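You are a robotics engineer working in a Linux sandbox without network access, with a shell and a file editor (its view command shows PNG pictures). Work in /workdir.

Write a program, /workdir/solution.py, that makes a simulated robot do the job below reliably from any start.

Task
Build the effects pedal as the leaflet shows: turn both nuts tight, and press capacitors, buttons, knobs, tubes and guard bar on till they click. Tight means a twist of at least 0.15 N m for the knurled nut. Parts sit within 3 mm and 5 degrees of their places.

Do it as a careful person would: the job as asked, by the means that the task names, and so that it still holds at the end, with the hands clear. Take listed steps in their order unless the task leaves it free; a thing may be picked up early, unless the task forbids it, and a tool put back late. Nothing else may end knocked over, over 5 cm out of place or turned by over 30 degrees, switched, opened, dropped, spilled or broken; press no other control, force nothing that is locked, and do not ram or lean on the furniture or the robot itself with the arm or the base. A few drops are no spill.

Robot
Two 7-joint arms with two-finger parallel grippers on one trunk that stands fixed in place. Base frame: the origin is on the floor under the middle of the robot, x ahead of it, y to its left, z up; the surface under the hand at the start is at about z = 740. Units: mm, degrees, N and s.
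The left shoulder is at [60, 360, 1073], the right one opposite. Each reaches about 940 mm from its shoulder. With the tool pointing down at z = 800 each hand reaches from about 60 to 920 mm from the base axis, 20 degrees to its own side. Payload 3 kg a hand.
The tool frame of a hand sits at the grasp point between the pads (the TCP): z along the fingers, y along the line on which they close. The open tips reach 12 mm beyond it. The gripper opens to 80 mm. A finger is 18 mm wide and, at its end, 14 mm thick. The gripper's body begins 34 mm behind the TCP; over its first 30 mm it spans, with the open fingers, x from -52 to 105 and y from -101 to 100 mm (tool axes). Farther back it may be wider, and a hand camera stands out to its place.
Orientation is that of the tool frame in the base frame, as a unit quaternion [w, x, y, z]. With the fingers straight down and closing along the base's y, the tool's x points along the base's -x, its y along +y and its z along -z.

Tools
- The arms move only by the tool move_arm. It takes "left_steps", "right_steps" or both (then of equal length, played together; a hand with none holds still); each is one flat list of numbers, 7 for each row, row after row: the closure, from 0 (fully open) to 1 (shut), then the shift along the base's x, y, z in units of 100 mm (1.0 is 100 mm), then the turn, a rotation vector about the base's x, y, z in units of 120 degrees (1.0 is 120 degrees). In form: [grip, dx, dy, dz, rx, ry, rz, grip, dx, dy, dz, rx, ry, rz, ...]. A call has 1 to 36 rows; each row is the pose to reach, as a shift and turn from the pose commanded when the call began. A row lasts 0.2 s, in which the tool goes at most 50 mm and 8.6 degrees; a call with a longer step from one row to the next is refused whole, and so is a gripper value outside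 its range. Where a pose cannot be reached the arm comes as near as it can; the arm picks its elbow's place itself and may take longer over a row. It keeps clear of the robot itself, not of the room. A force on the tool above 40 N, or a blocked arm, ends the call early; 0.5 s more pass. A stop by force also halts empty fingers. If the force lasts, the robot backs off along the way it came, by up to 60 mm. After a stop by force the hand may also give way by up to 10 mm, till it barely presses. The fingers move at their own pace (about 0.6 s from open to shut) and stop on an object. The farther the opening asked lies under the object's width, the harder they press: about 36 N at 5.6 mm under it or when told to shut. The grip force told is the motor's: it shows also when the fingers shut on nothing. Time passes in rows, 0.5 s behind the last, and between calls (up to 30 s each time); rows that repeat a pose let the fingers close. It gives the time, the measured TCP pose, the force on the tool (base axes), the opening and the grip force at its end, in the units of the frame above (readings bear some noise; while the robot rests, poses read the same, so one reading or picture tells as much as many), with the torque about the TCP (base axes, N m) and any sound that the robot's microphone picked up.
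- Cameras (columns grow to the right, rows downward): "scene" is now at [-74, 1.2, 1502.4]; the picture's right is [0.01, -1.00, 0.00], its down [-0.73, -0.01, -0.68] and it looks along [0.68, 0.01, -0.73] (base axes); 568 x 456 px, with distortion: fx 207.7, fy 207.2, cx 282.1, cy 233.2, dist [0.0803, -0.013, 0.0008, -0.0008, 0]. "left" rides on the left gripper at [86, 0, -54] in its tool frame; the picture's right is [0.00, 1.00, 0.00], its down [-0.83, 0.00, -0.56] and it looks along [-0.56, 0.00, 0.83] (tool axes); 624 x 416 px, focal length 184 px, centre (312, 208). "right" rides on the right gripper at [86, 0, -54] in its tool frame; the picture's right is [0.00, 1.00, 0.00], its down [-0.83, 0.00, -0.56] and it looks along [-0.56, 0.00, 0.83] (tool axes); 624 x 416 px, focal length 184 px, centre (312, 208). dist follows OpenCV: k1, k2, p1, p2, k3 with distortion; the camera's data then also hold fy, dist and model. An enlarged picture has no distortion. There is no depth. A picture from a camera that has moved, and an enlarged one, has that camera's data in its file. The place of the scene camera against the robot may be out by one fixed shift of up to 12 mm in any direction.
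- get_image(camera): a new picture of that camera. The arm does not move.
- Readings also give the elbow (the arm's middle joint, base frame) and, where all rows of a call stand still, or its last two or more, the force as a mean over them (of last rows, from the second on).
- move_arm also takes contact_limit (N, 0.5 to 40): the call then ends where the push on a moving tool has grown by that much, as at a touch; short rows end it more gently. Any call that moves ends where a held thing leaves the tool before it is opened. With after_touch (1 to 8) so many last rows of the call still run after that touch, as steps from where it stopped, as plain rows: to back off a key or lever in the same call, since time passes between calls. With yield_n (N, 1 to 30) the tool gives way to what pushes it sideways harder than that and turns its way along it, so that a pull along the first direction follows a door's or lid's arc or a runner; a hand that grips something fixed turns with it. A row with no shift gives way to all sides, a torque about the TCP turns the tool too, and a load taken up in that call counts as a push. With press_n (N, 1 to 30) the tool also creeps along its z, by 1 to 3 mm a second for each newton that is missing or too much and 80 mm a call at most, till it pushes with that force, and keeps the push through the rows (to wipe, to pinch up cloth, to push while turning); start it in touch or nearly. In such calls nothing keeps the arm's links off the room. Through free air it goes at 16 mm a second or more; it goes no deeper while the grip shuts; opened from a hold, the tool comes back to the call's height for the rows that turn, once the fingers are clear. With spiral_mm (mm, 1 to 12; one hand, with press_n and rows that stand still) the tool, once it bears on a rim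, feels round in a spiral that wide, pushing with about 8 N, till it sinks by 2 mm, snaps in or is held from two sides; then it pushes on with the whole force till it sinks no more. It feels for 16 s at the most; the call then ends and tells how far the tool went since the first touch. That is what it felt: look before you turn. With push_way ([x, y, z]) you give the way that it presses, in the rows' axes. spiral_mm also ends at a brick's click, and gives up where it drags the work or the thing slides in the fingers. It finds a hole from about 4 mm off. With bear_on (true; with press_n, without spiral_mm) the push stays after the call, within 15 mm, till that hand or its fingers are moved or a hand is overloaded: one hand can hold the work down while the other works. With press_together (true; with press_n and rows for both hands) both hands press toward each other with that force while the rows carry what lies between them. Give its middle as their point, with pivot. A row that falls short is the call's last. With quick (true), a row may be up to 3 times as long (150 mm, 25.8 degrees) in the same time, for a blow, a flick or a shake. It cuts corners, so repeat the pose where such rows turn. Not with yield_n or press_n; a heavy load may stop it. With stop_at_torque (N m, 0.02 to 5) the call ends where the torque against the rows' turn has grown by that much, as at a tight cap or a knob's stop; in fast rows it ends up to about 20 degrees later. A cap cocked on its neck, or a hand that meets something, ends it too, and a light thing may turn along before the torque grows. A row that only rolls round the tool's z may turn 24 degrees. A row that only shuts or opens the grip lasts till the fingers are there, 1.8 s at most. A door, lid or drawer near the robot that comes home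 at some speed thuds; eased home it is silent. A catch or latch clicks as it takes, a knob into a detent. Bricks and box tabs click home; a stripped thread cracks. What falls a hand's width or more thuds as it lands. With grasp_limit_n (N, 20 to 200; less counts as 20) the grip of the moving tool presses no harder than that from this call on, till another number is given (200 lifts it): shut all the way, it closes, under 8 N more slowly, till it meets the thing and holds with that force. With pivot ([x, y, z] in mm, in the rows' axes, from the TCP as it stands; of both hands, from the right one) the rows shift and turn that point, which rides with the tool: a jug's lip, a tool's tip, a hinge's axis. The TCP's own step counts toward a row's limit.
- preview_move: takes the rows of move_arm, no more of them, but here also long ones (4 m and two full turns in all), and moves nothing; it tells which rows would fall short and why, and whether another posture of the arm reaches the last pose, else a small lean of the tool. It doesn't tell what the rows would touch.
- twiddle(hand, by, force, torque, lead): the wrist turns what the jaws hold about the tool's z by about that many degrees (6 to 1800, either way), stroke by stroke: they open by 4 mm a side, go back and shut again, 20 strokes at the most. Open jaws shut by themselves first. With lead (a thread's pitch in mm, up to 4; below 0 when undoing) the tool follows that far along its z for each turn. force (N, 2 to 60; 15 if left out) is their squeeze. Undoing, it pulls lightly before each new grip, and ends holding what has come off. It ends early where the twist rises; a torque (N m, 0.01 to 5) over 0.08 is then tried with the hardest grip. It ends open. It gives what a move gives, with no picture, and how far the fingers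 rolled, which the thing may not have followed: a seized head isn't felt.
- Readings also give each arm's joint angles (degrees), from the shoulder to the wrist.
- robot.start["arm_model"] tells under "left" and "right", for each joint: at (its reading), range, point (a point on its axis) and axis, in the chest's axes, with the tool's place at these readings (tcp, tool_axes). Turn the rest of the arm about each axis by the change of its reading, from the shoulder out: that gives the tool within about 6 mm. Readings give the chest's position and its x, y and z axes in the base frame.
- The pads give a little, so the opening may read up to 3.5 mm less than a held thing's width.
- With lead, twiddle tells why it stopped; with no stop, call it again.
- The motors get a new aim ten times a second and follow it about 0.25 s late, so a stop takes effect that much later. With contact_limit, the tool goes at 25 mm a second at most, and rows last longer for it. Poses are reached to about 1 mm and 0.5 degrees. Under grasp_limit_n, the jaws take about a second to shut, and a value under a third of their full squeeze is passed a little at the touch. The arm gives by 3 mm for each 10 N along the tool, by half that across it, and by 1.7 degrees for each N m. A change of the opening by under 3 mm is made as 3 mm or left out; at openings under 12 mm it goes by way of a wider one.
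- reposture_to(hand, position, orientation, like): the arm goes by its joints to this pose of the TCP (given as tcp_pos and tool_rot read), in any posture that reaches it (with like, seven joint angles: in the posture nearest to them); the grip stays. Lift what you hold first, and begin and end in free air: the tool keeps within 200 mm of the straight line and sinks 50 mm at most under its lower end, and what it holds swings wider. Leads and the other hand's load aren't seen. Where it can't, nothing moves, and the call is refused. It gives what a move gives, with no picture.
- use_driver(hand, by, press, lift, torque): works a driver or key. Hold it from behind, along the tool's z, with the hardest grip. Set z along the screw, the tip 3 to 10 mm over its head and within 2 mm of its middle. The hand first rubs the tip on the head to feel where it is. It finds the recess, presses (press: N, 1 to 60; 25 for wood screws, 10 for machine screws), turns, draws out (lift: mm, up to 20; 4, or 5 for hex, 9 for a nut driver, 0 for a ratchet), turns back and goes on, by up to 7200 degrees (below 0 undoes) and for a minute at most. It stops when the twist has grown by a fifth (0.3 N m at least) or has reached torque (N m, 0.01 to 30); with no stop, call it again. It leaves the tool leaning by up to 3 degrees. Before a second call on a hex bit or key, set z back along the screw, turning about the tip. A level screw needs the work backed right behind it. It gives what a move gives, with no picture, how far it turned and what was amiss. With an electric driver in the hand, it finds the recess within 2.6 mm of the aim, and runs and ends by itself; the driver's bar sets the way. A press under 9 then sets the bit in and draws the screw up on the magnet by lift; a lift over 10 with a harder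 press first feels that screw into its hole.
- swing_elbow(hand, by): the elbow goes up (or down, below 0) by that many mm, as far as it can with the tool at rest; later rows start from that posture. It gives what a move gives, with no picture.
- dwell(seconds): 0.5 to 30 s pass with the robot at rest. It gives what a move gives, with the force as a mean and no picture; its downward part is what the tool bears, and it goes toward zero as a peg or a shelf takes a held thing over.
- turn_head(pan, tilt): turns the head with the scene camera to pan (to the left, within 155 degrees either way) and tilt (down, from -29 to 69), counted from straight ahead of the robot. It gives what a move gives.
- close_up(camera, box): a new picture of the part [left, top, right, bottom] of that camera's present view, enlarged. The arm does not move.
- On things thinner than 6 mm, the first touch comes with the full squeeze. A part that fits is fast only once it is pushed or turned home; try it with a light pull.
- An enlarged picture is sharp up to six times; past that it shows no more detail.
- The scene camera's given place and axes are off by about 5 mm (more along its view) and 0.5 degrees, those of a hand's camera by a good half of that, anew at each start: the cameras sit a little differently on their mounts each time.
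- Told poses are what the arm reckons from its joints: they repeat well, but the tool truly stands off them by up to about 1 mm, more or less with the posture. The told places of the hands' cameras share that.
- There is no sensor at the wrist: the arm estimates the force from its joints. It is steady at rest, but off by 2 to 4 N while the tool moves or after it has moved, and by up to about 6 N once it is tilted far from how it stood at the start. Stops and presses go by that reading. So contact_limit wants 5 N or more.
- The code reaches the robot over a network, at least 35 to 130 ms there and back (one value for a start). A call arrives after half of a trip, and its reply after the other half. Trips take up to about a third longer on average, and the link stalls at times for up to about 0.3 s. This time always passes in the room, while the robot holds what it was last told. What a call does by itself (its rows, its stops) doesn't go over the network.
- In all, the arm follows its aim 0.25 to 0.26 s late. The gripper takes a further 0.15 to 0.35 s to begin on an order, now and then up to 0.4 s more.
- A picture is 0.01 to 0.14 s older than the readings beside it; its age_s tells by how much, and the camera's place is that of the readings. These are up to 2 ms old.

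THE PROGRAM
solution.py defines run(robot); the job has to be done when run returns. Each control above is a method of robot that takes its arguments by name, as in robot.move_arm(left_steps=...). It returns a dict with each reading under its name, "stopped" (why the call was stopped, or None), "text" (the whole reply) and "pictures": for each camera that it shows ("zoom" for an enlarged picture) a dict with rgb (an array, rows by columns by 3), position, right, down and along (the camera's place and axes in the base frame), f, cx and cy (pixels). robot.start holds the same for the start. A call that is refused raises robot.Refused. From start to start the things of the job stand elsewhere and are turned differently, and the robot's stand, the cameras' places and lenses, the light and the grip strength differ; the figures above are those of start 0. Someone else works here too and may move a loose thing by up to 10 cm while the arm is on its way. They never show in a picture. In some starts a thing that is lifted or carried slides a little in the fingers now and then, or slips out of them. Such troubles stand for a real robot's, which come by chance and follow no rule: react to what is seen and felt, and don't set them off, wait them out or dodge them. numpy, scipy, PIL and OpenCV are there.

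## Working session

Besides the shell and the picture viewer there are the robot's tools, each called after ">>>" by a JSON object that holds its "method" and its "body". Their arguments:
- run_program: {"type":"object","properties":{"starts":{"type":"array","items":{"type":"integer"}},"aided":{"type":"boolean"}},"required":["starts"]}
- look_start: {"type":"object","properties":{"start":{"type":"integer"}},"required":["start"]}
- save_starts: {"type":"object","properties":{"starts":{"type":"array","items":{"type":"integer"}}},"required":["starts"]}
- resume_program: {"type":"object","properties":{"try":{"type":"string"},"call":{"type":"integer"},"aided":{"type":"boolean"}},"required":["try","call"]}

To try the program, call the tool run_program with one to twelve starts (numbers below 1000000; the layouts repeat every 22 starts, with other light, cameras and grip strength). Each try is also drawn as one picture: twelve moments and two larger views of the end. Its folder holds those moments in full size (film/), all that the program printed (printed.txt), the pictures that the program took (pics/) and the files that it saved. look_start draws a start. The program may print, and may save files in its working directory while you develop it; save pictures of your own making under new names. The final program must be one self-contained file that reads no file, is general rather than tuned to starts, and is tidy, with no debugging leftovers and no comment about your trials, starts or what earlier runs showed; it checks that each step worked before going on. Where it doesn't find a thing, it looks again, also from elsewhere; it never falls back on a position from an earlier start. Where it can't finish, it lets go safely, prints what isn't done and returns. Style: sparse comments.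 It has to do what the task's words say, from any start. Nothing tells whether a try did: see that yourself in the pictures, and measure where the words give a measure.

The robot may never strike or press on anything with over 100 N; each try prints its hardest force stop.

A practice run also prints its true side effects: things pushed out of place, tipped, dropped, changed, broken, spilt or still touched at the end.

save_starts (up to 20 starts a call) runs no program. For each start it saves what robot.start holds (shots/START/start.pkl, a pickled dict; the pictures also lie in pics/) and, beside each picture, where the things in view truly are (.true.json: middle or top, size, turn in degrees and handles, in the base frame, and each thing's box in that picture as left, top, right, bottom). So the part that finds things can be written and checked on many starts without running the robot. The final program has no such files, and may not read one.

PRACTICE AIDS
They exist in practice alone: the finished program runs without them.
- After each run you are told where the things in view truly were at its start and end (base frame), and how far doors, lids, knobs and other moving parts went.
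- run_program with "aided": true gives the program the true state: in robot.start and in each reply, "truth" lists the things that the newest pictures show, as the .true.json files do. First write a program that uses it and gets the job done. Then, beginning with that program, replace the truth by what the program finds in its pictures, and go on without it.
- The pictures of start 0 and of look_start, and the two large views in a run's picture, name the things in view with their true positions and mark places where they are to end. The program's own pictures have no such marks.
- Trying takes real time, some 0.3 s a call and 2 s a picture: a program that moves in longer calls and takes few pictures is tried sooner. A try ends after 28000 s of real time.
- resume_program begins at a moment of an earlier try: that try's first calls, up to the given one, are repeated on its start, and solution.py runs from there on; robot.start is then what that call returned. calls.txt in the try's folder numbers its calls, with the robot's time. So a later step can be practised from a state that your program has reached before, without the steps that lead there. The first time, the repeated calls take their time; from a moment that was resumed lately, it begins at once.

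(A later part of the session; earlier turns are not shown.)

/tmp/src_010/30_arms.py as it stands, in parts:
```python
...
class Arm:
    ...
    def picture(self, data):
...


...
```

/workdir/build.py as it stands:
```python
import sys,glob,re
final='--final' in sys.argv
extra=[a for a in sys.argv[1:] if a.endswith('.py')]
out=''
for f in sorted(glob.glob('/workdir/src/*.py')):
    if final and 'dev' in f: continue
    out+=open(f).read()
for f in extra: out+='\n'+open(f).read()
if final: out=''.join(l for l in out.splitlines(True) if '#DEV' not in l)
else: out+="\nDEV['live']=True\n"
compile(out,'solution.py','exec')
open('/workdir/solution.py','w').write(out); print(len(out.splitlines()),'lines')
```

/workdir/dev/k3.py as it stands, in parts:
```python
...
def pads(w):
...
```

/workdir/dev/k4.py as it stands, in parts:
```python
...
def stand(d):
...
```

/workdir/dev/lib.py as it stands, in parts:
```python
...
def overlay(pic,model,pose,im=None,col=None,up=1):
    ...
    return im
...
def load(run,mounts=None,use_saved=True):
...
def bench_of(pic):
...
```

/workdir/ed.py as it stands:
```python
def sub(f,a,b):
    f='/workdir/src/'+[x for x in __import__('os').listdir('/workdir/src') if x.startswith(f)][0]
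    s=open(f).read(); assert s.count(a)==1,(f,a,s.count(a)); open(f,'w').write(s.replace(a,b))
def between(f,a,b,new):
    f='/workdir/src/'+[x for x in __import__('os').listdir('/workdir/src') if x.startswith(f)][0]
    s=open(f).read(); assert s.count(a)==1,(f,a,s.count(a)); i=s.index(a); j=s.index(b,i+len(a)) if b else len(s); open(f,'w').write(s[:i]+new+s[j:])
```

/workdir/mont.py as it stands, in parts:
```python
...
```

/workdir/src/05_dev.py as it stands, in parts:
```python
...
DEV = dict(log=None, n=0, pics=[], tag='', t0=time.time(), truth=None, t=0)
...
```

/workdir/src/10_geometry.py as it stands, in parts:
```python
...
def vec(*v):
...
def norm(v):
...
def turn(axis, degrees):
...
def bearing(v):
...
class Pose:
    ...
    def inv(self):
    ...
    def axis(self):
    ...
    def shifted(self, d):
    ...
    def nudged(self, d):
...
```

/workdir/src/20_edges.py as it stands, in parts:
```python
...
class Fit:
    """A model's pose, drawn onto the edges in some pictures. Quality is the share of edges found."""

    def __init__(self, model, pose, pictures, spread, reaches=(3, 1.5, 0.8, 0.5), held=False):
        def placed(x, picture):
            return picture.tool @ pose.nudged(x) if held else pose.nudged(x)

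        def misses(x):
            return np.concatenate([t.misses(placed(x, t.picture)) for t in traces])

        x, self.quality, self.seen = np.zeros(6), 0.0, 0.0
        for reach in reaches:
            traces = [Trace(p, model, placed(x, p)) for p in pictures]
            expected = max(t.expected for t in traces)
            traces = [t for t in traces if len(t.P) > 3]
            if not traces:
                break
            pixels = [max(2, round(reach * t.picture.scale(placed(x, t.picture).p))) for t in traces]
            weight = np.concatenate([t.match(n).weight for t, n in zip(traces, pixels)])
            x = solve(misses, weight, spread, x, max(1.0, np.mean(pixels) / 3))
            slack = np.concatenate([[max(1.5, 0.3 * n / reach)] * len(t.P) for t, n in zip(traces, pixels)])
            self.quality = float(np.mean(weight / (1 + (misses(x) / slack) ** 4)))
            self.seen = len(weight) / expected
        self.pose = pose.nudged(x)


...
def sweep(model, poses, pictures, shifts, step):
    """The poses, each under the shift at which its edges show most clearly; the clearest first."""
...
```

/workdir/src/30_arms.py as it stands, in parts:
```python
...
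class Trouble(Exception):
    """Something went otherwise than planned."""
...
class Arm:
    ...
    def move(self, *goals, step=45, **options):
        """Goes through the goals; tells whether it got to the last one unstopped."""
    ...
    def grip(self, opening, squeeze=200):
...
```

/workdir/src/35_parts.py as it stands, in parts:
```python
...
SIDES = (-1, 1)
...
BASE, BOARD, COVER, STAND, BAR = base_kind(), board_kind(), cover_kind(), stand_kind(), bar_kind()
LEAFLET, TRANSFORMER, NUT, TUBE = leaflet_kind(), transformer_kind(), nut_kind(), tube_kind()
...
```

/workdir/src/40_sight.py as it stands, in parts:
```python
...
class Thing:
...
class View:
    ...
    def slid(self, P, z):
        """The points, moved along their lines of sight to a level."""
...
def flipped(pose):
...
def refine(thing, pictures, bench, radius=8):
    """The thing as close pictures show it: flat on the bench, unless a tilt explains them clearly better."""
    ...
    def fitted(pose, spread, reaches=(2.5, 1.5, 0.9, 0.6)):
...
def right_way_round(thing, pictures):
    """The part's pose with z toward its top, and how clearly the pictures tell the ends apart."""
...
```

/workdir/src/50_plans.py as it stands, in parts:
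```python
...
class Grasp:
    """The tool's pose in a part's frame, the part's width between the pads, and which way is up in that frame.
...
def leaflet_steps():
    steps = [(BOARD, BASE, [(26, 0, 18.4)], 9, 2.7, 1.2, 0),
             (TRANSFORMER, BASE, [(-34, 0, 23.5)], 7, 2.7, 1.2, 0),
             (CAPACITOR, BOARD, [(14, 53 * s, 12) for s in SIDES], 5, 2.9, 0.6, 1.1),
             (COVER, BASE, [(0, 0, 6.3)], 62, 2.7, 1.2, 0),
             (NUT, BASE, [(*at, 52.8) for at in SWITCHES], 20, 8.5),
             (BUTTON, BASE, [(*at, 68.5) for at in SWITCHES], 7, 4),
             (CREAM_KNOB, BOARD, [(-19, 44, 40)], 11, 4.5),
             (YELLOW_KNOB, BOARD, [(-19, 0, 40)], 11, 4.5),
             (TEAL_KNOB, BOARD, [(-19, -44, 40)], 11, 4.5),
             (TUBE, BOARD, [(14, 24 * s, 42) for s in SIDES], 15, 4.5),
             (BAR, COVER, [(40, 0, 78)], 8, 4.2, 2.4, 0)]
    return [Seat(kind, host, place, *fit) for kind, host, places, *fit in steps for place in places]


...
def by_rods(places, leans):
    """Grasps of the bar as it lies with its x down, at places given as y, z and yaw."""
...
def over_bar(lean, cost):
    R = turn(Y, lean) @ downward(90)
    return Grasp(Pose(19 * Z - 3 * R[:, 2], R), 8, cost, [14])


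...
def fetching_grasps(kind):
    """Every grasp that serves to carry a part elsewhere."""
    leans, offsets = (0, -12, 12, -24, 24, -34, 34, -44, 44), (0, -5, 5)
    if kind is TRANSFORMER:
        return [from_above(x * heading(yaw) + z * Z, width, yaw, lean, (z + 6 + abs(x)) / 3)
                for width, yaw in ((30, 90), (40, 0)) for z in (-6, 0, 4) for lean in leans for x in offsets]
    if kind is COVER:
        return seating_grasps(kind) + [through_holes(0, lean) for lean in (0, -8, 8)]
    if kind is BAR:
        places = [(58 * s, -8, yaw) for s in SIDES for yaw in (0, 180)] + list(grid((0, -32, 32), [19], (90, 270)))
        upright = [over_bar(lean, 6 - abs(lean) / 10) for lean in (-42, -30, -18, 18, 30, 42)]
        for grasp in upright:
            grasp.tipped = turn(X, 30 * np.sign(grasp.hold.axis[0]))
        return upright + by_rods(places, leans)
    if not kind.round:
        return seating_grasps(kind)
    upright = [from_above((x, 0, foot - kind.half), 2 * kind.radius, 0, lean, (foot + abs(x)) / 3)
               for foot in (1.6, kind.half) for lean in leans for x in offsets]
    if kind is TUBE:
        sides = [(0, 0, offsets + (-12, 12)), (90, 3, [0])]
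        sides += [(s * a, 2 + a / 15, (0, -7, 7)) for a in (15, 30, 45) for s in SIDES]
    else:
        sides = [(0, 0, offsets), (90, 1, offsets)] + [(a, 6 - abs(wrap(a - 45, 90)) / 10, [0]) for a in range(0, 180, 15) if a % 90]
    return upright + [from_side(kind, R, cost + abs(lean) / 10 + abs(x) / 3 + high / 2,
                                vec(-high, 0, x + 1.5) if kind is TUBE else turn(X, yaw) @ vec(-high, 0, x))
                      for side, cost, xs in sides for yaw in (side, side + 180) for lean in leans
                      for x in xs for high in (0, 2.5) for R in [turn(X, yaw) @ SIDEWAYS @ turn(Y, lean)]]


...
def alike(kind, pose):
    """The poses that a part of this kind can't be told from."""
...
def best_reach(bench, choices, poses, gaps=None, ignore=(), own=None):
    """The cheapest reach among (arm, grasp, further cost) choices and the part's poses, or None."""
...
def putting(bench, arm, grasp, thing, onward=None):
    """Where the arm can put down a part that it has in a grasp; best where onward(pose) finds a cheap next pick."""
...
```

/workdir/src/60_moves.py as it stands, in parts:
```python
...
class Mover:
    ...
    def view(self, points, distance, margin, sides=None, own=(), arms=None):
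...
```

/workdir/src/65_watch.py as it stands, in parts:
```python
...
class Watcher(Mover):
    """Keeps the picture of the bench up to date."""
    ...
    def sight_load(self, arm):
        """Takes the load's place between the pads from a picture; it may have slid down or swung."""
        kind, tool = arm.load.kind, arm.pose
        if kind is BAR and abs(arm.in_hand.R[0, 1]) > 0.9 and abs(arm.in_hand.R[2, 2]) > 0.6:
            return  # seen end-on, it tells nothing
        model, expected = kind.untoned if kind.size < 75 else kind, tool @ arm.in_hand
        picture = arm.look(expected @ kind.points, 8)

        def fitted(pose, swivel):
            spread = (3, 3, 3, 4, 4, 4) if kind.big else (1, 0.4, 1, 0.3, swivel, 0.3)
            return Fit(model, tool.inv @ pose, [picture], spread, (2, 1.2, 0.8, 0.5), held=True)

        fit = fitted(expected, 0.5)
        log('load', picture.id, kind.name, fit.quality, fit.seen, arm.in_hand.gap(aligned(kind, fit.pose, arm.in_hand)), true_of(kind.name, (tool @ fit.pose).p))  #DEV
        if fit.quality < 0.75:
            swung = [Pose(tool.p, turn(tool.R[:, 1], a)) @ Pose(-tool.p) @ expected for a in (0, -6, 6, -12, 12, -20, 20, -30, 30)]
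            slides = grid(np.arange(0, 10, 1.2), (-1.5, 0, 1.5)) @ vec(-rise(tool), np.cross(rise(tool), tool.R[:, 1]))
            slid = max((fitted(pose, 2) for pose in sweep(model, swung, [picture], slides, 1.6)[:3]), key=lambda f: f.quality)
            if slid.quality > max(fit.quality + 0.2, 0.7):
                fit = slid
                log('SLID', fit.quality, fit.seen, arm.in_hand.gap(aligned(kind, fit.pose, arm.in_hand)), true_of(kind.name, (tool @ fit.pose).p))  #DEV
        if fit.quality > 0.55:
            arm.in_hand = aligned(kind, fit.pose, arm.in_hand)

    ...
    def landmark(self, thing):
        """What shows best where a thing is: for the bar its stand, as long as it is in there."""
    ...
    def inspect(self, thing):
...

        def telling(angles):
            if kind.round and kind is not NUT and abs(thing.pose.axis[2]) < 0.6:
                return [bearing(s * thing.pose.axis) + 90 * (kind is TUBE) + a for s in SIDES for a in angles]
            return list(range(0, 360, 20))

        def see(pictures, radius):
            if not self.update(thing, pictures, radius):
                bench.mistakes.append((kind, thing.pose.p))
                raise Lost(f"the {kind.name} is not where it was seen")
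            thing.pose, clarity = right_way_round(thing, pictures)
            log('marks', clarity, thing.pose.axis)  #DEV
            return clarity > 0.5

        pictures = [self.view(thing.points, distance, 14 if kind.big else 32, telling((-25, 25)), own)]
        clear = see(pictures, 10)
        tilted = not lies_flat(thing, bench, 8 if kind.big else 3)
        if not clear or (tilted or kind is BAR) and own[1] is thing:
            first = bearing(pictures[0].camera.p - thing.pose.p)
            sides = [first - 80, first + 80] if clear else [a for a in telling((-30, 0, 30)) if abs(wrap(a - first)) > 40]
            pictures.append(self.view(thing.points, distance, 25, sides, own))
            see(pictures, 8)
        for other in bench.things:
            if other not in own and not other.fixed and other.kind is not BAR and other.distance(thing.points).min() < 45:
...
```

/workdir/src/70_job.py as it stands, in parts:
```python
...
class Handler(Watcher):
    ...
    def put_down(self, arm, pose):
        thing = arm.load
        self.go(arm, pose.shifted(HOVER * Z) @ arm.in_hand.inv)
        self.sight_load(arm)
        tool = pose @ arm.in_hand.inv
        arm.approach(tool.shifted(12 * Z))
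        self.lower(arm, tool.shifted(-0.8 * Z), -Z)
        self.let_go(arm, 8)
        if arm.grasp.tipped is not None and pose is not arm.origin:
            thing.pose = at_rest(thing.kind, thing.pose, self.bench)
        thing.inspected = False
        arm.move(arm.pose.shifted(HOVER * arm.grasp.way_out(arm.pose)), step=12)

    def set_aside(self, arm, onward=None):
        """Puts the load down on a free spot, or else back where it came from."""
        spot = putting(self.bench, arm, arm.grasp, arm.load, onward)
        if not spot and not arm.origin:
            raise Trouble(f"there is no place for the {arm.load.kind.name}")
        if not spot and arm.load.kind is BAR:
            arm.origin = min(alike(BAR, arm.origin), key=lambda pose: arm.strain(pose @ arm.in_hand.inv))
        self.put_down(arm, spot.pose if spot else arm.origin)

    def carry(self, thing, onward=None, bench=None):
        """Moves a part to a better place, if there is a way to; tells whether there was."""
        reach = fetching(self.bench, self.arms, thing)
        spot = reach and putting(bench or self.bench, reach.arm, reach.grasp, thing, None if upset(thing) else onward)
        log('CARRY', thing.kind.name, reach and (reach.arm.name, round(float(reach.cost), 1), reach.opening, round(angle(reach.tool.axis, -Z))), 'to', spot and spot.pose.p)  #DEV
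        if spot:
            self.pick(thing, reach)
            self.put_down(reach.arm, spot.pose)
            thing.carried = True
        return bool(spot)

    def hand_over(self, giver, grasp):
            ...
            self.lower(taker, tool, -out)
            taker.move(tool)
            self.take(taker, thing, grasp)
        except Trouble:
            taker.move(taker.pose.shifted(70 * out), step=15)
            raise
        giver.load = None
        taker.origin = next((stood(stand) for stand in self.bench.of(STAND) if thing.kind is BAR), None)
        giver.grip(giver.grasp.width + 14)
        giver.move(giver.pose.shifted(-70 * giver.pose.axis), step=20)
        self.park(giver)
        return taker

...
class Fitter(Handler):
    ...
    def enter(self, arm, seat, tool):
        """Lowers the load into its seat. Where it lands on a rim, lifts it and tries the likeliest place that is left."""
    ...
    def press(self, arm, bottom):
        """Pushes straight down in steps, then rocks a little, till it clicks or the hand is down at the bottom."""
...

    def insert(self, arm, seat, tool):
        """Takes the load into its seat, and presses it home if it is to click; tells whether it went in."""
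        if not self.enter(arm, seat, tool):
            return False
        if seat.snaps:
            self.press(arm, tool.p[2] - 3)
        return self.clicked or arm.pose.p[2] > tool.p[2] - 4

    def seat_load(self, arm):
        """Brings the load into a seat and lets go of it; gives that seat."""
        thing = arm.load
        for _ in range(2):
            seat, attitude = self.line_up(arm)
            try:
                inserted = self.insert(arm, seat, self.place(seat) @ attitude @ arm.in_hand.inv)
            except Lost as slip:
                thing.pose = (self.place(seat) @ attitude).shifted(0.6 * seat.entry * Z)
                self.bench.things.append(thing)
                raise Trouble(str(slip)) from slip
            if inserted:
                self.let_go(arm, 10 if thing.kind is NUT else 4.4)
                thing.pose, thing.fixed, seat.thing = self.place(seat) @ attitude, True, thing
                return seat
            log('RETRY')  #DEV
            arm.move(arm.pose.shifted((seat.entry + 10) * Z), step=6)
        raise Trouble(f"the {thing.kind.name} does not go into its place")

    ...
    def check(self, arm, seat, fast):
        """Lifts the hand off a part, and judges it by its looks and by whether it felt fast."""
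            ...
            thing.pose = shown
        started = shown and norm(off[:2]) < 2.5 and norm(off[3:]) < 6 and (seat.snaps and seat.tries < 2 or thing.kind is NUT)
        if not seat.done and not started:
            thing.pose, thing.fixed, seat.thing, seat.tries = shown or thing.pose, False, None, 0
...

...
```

```bash
cd /workdir && cat > /tmp/e.py <<'EOF'
from ed import *
between('65','''        def telling(angles):''','''        def see(pictures, radius):''','''        def telling(angles):
            return [bearing(s * thing.pose.axis) + 90 * (kind is TUBE) + a for s in SIDES for a in angles]

''')
sub('65','''        pictures = [self.view(thing.points, distance, 14 if kind.big else 32, telling((-25, 25)), own)]
''','''        lying = kind.round and kind is not NUT and abs(thing.pose.axis[2]) < 0.6
        pictures = [self.view(thing.points, distance, 14 if kind.big else 32, telling((-25, 25)) if lying else None, own)]
''')
# seats
sub('50','(BOARD, BASE, [(26, 0, 18.4)], 9, 2.7, 1.2, 0)','(BOARD, BASE, [(26, 0, 18.4)], 9, 1.6, 1.2, 0)')
sub('50','[(14, 24 * s, 42) for s in SIDES], 15, 4.5)','[(14, 24 * s, 42) for s in SIDES], 15, 3.5)')
# any grasp over the bar can topple it
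sub('50','''    return Grasp(Pose(19 * Z - 3 * R[:, 2], R), 8, cost, [14])
''','''    grasp = Grasp(Pose(19 * Z - 3 * R[:, 2], R), 8, cost, [14])
    grasp.tipped = turn(X, 30 if R[0, 2] > 0 else -30)
    return grasp
''')
sub('50','''        upright = [over_bar(lean, 6 - abs(lean) / 10) for lean in (-42, -30, -18, 18, 30, 42)]
        for grasp in upright:
            grasp.tipped = turn(X, 30 * np.sign(grasp.hold.axis[0]))
        return upright + by_rods(places, leans)
''','''        return [over_bar(lean, 6 - abs(lean) / 10) for lean in (-42, -30, -18, 18, 30, 42)] + by_rods(places, leans)
''')
sub('70','''        if arm.grasp.tipped is not None and pose is not arm.origin:
''','''        if arm.grasp.tipped is not None and self.landmark(thing) is thing:
''')
between('70','''    def set_aside(self, arm, onward=None):''','''    def carry(self''','''    def set_aside(self, arm, onward=None):
        """Puts the load down on a free spot, or else back where it came from. The bar rather goes into its stand."""
        bench, thing, grasp = self.bench, arm.load, arm.grasp
        back = arm.origin and best_reach(bench, [(arm, grasp, 0)], alike(thing.kind, arm.origin), [4], [thing])
        spot = back if back and thing.kind is BAR and back.pose.axis[2] > 0.9 else None
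        spot = spot or onward and putting(bench, arm, grasp, thing, onward) or putting(bench, arm, grasp, thing) or back
        if not spot:
            raise Trouble(f"there is no place for the {thing.kind.name}")
        self.put_down(arm, spot.pose)

''')
sub('70','''        giver.grip(giver.grasp.width + 14)
        giver.move(giver.pose.shifted(-70 * giver.pose.axis), step=20)
''','''        giver.grip(giver.grasp.width + 36)
        giver.move(giver.pose.shifted(-70 * giver.pose.axis - 15 * out), step=20)
''')
EOF
PYTHONPATH=/workdir python /tmp/e.py
cat > dev/tu4.py <<'EOF'
from lib import *
data=pickle.load(open('/tmp/tubes.pkl','rb')); rng=np.random.default_rng(0)
cache_={}; out=[]
for d in data:
    if not d['insp']: continue
    if d['run'] not in cache_: cache_={d['run']:load(d['run'])}
    p=cache_[d['run']][d['i']]; a=Pose(*d['poses'][0]); b=bench_of(p)
    b.things=[t for t in b.things if norm(t.pose.p-a.p)>8]
    start=(flipped(a) if rng.random()<.5 else a).nudged(rng.normal(size=6)*[2,2,0,0,0,4])
    seen=refine(Thing(TUBE,start),[p],b,10)
    pose,cl=right_way_round(seen,[p])
    out.append((pose.axis@a.axis,cl,norm(pose.p-a.p),seen.score,seen.pose.axis@a.axis))
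    if out[-1][0]<.99 or out[-1][2]>1 or cl<.5: print(d['run'][-12:],d['i'],np.array(out[-1]))
o=np.array(out); print(len(o),'wrong',(o[:,0]<0).sum(),'refine wrong',(o[:,4]<0).sum(),np.sort(o[:,1])[:10],np.sort(o[:,2])[-6:],np.sort(o[:,3])[:6])
EOF
cd dev && time python tu4.py
```

```text
/012_start13 16 [ 1.    1.04  1.39  0.92 -1.  ]
/012_start13 141 [1.   0.75 1.4  1.1  1.  ]
/012_start16 115 [1.   0.8  1.15 1.04 1.  ]
/012_start16 127 [1.   1.25 1.02 1.14 1.  ]
/012_start17 124 [1.   1.45 3.04 1.14 1.  ]
s/012_start9 231 [1.   0.51 1.8  0.84 1.  ]
s/012_start9 234 [1.   1.07 1.01 1.03 1.  ]
s/012_start9 246 [1.   1.1  1.39 1.07 1.  ]
s/018_start7 132 [1.   1.01 2.39 1.18 1.  ]
/019_start14 127 [1.   0.82 1.01 1.17 1.  ]
/021_start27 115 [1.   0.62 1.33 1.16 1.  ]
/021_start27 118 [1.   1.16 1.22 1.14 1.  ]
/021_start27 127 [1.   0.88 1.19 1.14 1.  ]
/021_start29 117 [1.   1.06 1.42 1.18 1.  ]
/021_start29 120 [1.   0.96 1.37 1.12 1.  ]
/021_start29 129 [1.   1.58 1.   1.11 1.  ]
/021_start31 133 [ 1.    0.42  0.73  0.93 -1.  ]
/021_start33 130 [1.   1.31 1.35 1.1  1.  ]
/021_start33 139 [1.   1.04 1.29 1.17 1.  ]
89 wrong 0 refine wrong 4 [0.42 0.51 0.53 0.58 0.61 0.62 0.75 0.8  0.8  0.82] [1.39 1.4  1.42 1.8  2.39 3.04] [0.84 0.92 0.93 0.99 0.99 1.01]
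real	0m22.955s
user	0m22.810s
sys	0m0.254s
```

```bash
cd /workdir && cat > /tmp/e.py <<'EOF'
from ed import *
sub('65','''            swung = [Pose(tool.p, turn(tool.R[:, 1], a)) @ Pose(-tool.p) @ expected for a in (0, -6, 6, -12, 12, -20, 20, -30, 30)]
''','''            turns = [turn(tool.R[:, 1], a) for a in (0, -6, 6, -12, 12, -20, 20, -30, 30)]
            if kind is BAR:
                turns += [turn(np.cross(expected.R[:, 0], tool.R[:, 1]), a) for a in range(-39, 40, 3)]
            swung = [Pose(tool.p, R) @ Pose(-tool.p) @ expected for R in turns]
''')
sub('65','if slid.quality > max(fit.quality + 0.2, 0.7):','if slid.quality > max(fit.quality + 0.2, 0.55 if kind is BAR else 0.7):')
EOF
PYTHONPATH=/workdir python /tmp/e.py
cat > dev/b8.py <<'EOF'
from lib import *
L=load('021/32'); ims=[]
for i in (143,145,158):
    p=L[i]; kind,ih=p.load
    arm=types.SimpleNamespace(load=Thing(kind,Pose()),pose=p.tool,in_hand=ih,look=lambda *a:p)
    DEV['truth']=p.truth
    t=time.time(); Watcher.sight_load(None,arm); print(time.time()-t)
    ims.append(overlay(p,BAR,p.tool@arm.in_hand))
cv2.imwrite('/tmp/a.png',np.hstack(ims))
EOF
cd dev && python b8.py
```

```text
load 143 guard bar 0.29 0.77 [-1.8  0.5  1.5  0.3  1.  -0.2] TRUE d [  3.5   1.6 -18.8] tilt 58 yaw -10.0
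SLID 0.64 0.77 [-5.5 -4.8 18.4 16.6 -0.5  3. ] TRUE d [-1.7 -8.4 -4.6] tilt 58 yaw -10.0
0.15945935249328613
load 145 guard bar 0.25 0.71 [ 0.3  0.3  0.1 -0.7 -0.5 -0.5] TRUE d [  3.6 -10.  -20.7] tilt 98 yaw 3.0
SLID 0.69 0.79 [-2.9 -7.2 23.1 20.5  0.6  3.9] TRUE d [-3.8 -8.2  2.4] tilt 98 yaw 3.0
0.16123557090759277
load 158 guard bar 0.8 0.73 [-0.2 -0.3  0.7  0.5  0.9  0.6] TRUE d [-0.5 -5.4 -5.9] tilt 57 yaw 0.0
0.01721501350402832
```

View /tmp/a.png

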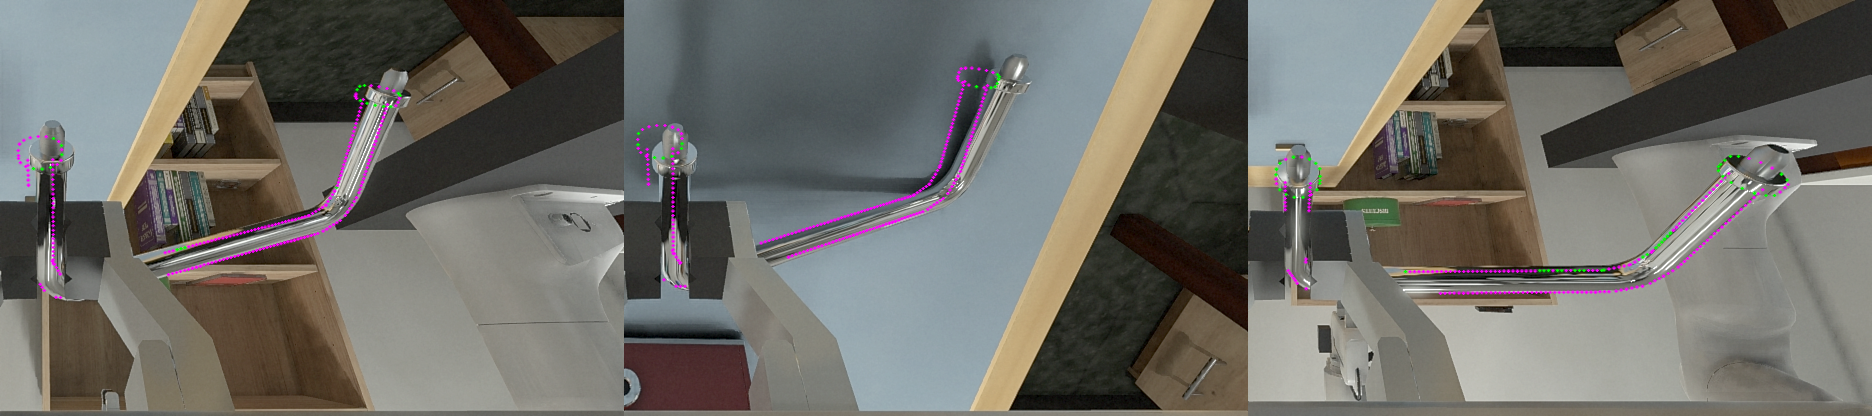

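```bash
cd /workdir && cat > /tmp/e.py <<'EOF'
from ed import *
sub('20','''    """A model's pose, drawn onto the edges in some pictures. Quality is the share of edges found."""
''','''    """A model's pose, drawn onto the edges in some pictures. Quality is the share of edges found.
    A held model's pose is in the tool's frame, and turns about the pads."""
''')
sub('20','''        def placed(x, picture):
            return picture.tool @ pose.nudged(x) if held else pose.nudged(x)
''','''        def nudged(x):
            return Pose().nudged(x) @ pose if held else pose.nudged(x)

        def placed(x, picture):
            return picture.tool @ nudged(x) if held else nudged(x)
''')
sub('20','''        self.pose = pose.nudged(x)
''','''        self.pose = nudged(x)
''')
sub('65','''            spread = (3, 3, 3, 4, 4, 4) if kind.big else (1, 0.4, 1, 0.3, swivel, 0.3)
''','''            spread = (3, 3, 3, 4, 4, 4) if kind.big else (1, 0.4, 1, 0.3, swivel, 0.3)
            spread = (1, 0.1, 1, 3, 2, 0.3) if kind is BAR else spread
''')
EOF
PYTHONPATH=/workdir python /tmp/e.py; sed -i 's/overlay(p,BAR,/overlay(p,BAR.untoned,/' dev/b8.py; cd dev && python b8.py
```

```text
load 143 guard bar 0.23 0.71 [ 0.4  0.1  0.2 -0.6  0.7  0. ] TRUE d [  3.    4.2 -19.1] tilt 58 yaw -10.0
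SLID 0.63 0.77 [-4.1 -5.8 17.2 17.1 -0.1  4. ] TRUE d [-2.8 -6.6 -5.2] tilt 58 yaw -10.0
0.16807818412780762
load 145 guard bar 0.25 0.72 [ 0.7  0.1  0.1 -0.4  0.5 -0.1] TRUE d [  3.5  -9.7 -20.8] tilt 98 yaw 3.0
SLID 0.68 0.79 [-3.1 -7.4 23.1 20.4  1.   4.2] TRUE d [-4.  -8.5  2.5] tilt 98 yaw 3.0
0.1718437671661377
load 158 guard bar 0.79 0.71 [-0.5 -0.1  0.9  0.3  0.8  0.2] TRUE d [-0.3 -5.8 -5.9] tilt 57 yaw 0.0
0.017885208129882812
```

View /tmp/a.png

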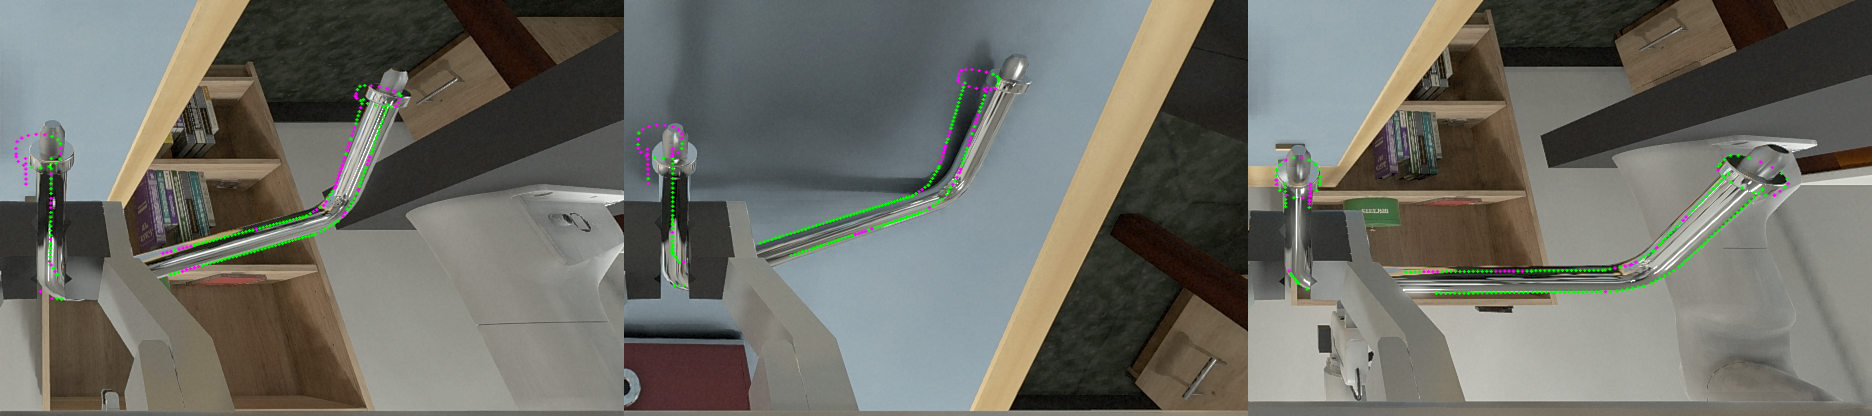

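```bash
cd /workdir && cat > /tmp/e.py <<'EOF'
from ed import *
between('65','''            turns = [turn(tool.R[:, 1], a) for a''','''            slides = grid''','''            turns, pivot = [turn(tool.R[:, 1], a) for a in (0, -6, 6, -12, 12, -20, 20, -30, 30)], tool.p
            if kind is BAR:
                turns += [turn(np.cross(expected.R[:, 0], tool.R[:, 1]), a) for a in range(-39, 40, 3)]
                pivot = expected @ (arm.in_hand.inv.p * vec(0, 1, 1))
            swung = [Pose(pivot, R) @ Pose(-pivot) @ expected for R in turns]
''')
EOF
PYTHONPATH=/workdir python /tmp/e.py; cd dev && python b8.py
```

```text
load 143 guard bar 0.23 0.71 [ 0.4  0.1  0.2 -0.6  0.7  0. ] TRUE d [  3.    4.2 -19.1] tilt 58 yaw -10.0
SLID 0.7 0.72 [-3.8 -2.7 18.2 17.4 -0.6  4. ] TRUE d [ 0.3 -6.7 -4.2] tilt 58 yaw -10.0
0.16376638412475586
load 145 guard bar 0.25 0.72 [ 0.7  0.1  0.1 -0.4  0.5 -0.1] TRUE d [  3.5  -9.7 -20.8] tilt 98 yaw 3.0
SLID 0.66 0.72 [-4.7 -4.6 22.9 22.6  0.5  5.1] TRUE d [ -1.2 -10.    2.7] tilt 98 yaw 3.0
0.15769481658935547
load 158 guard bar 0.79 0.71 [-0.5 -0.1  0.9  0.3  0.8  0.2] TRUE d [-0.3 -5.8 -5.9] tilt 57 yaw 0.0
0.017578125
```

View /tmp/a.png

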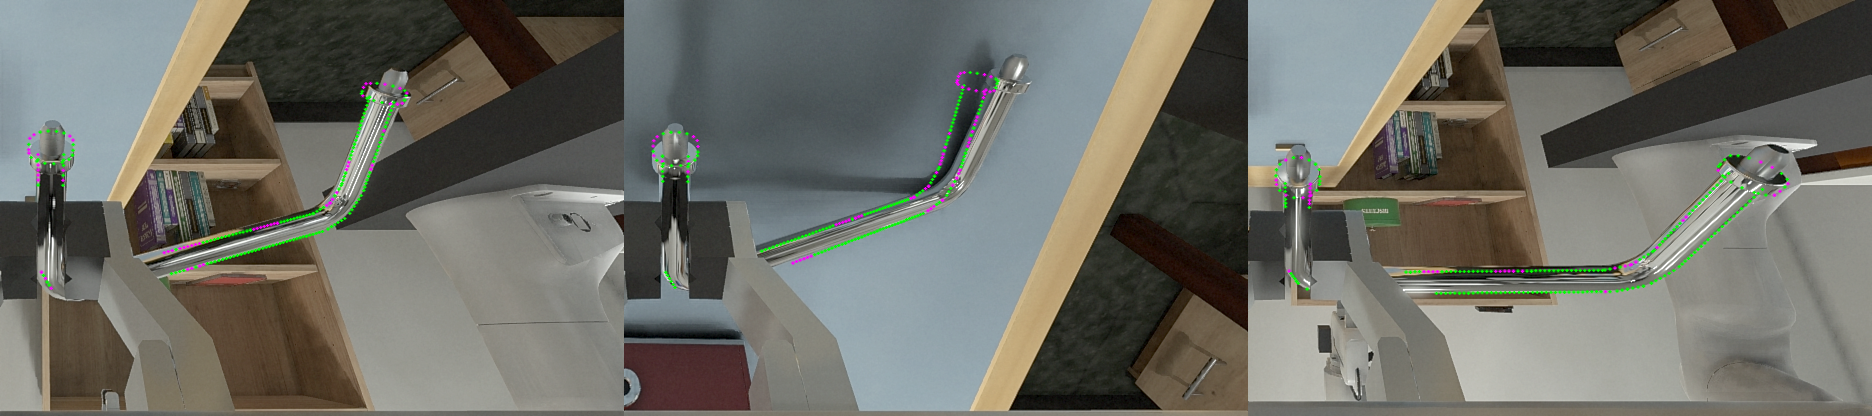

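```bash
cd /workdir && cat > /tmp/e.py <<'EOF'
from ed import *
sub('65','''            slid = max((fitted(pose, 2) for pose in sweep(model, swung, [picture], slides, 1.6)[:3]), key=lambda f: f.quality)
''','''            starts = sweep(model, swung, [picture], slides, 1.6)[:len(swung) // 3]
            slid = max((fitted(pose, 2) for pose in starts), key=lambda f: f.quality)
''')
between('70','''    def insert(self, arm, seat, tool):''','''    def seat_load(self, arm):''','''    def insert(self, arm, seat, tool):
        """Takes the load into its seat, and presses on it if it is to click; tells whether it went in."""
        entered = self.enter(arm, seat, tool)
        if entered and seat.snaps:
            self.press(arm, tool.p[2] - 3)
        return entered

''')
sub('70','''        started = shown and norm(off[:2]) < 2.5 and norm(off[3:]) < 6 and (seat.snaps and seat.tries < 2 or thing.kind is NUT)
''','''        upright = shown and norm(off[:2]) < 2.5 and norm(off[3:]) < 6
        started = seat.snaps and seat.tries < 2 and (upright or not shown) or thing.kind is NUT and upright
''')
EOF
PYTHONPATH=/workdir python /tmp/e.py; cd dev && python b8.py; grep -ah "^PRESS HOME" ../runs/*/log.txt | head
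```

```text
load 143 guard bar 0.23 0.71 [ 0.4  0.1  0.2 -0.6  0.7  0. ] TRUE d [  3.    4.2 -19.1] tilt 58 yaw -10.0
SLID 0.7 0.72 [-3.8 -2.7 18.2 17.4 -0.6  4. ] TRUE d [ 0.3 -6.7 -4.2] tilt 58 yaw -10.0
0.3304882049560547
load 145 guard bar 0.25 0.72 [ 0.7  0.1  0.1 -0.4  0.5 -0.1] TRUE d [  3.5  -9.7 -20.8] tilt 98 yaw 3.0
SLID 0.66 0.72 [-4.7 -4.6 22.9 22.6  0.5  5.1] TRUE d [ -1.2 -10.    2.7] tilt 98 yaw 3.0
0.3279695510864258
load 158 guard bar 0.79 0.71 [-0.5 -0.1  0.9  0.3  0.8  0.2] TRUE d [-0.3 -5.8 -5.9] tilt 57 yaw 0.0
0.019742727279663086
PRESS HOME [1.6 0.6 2.1] True
PRESS HOME [ 1.7  0.5 -0.4] True
PRESS HOME [ 0.6 -0.1 -2.1] True
PRESS HOME [ 1.1  0.4 -1.3] True
PRESS HOME [ 0.6 -0.1 -5.5] False
```

```bash
cd /workdir && python build.py && python -c "import solution"
```

```text
2521 lines
```

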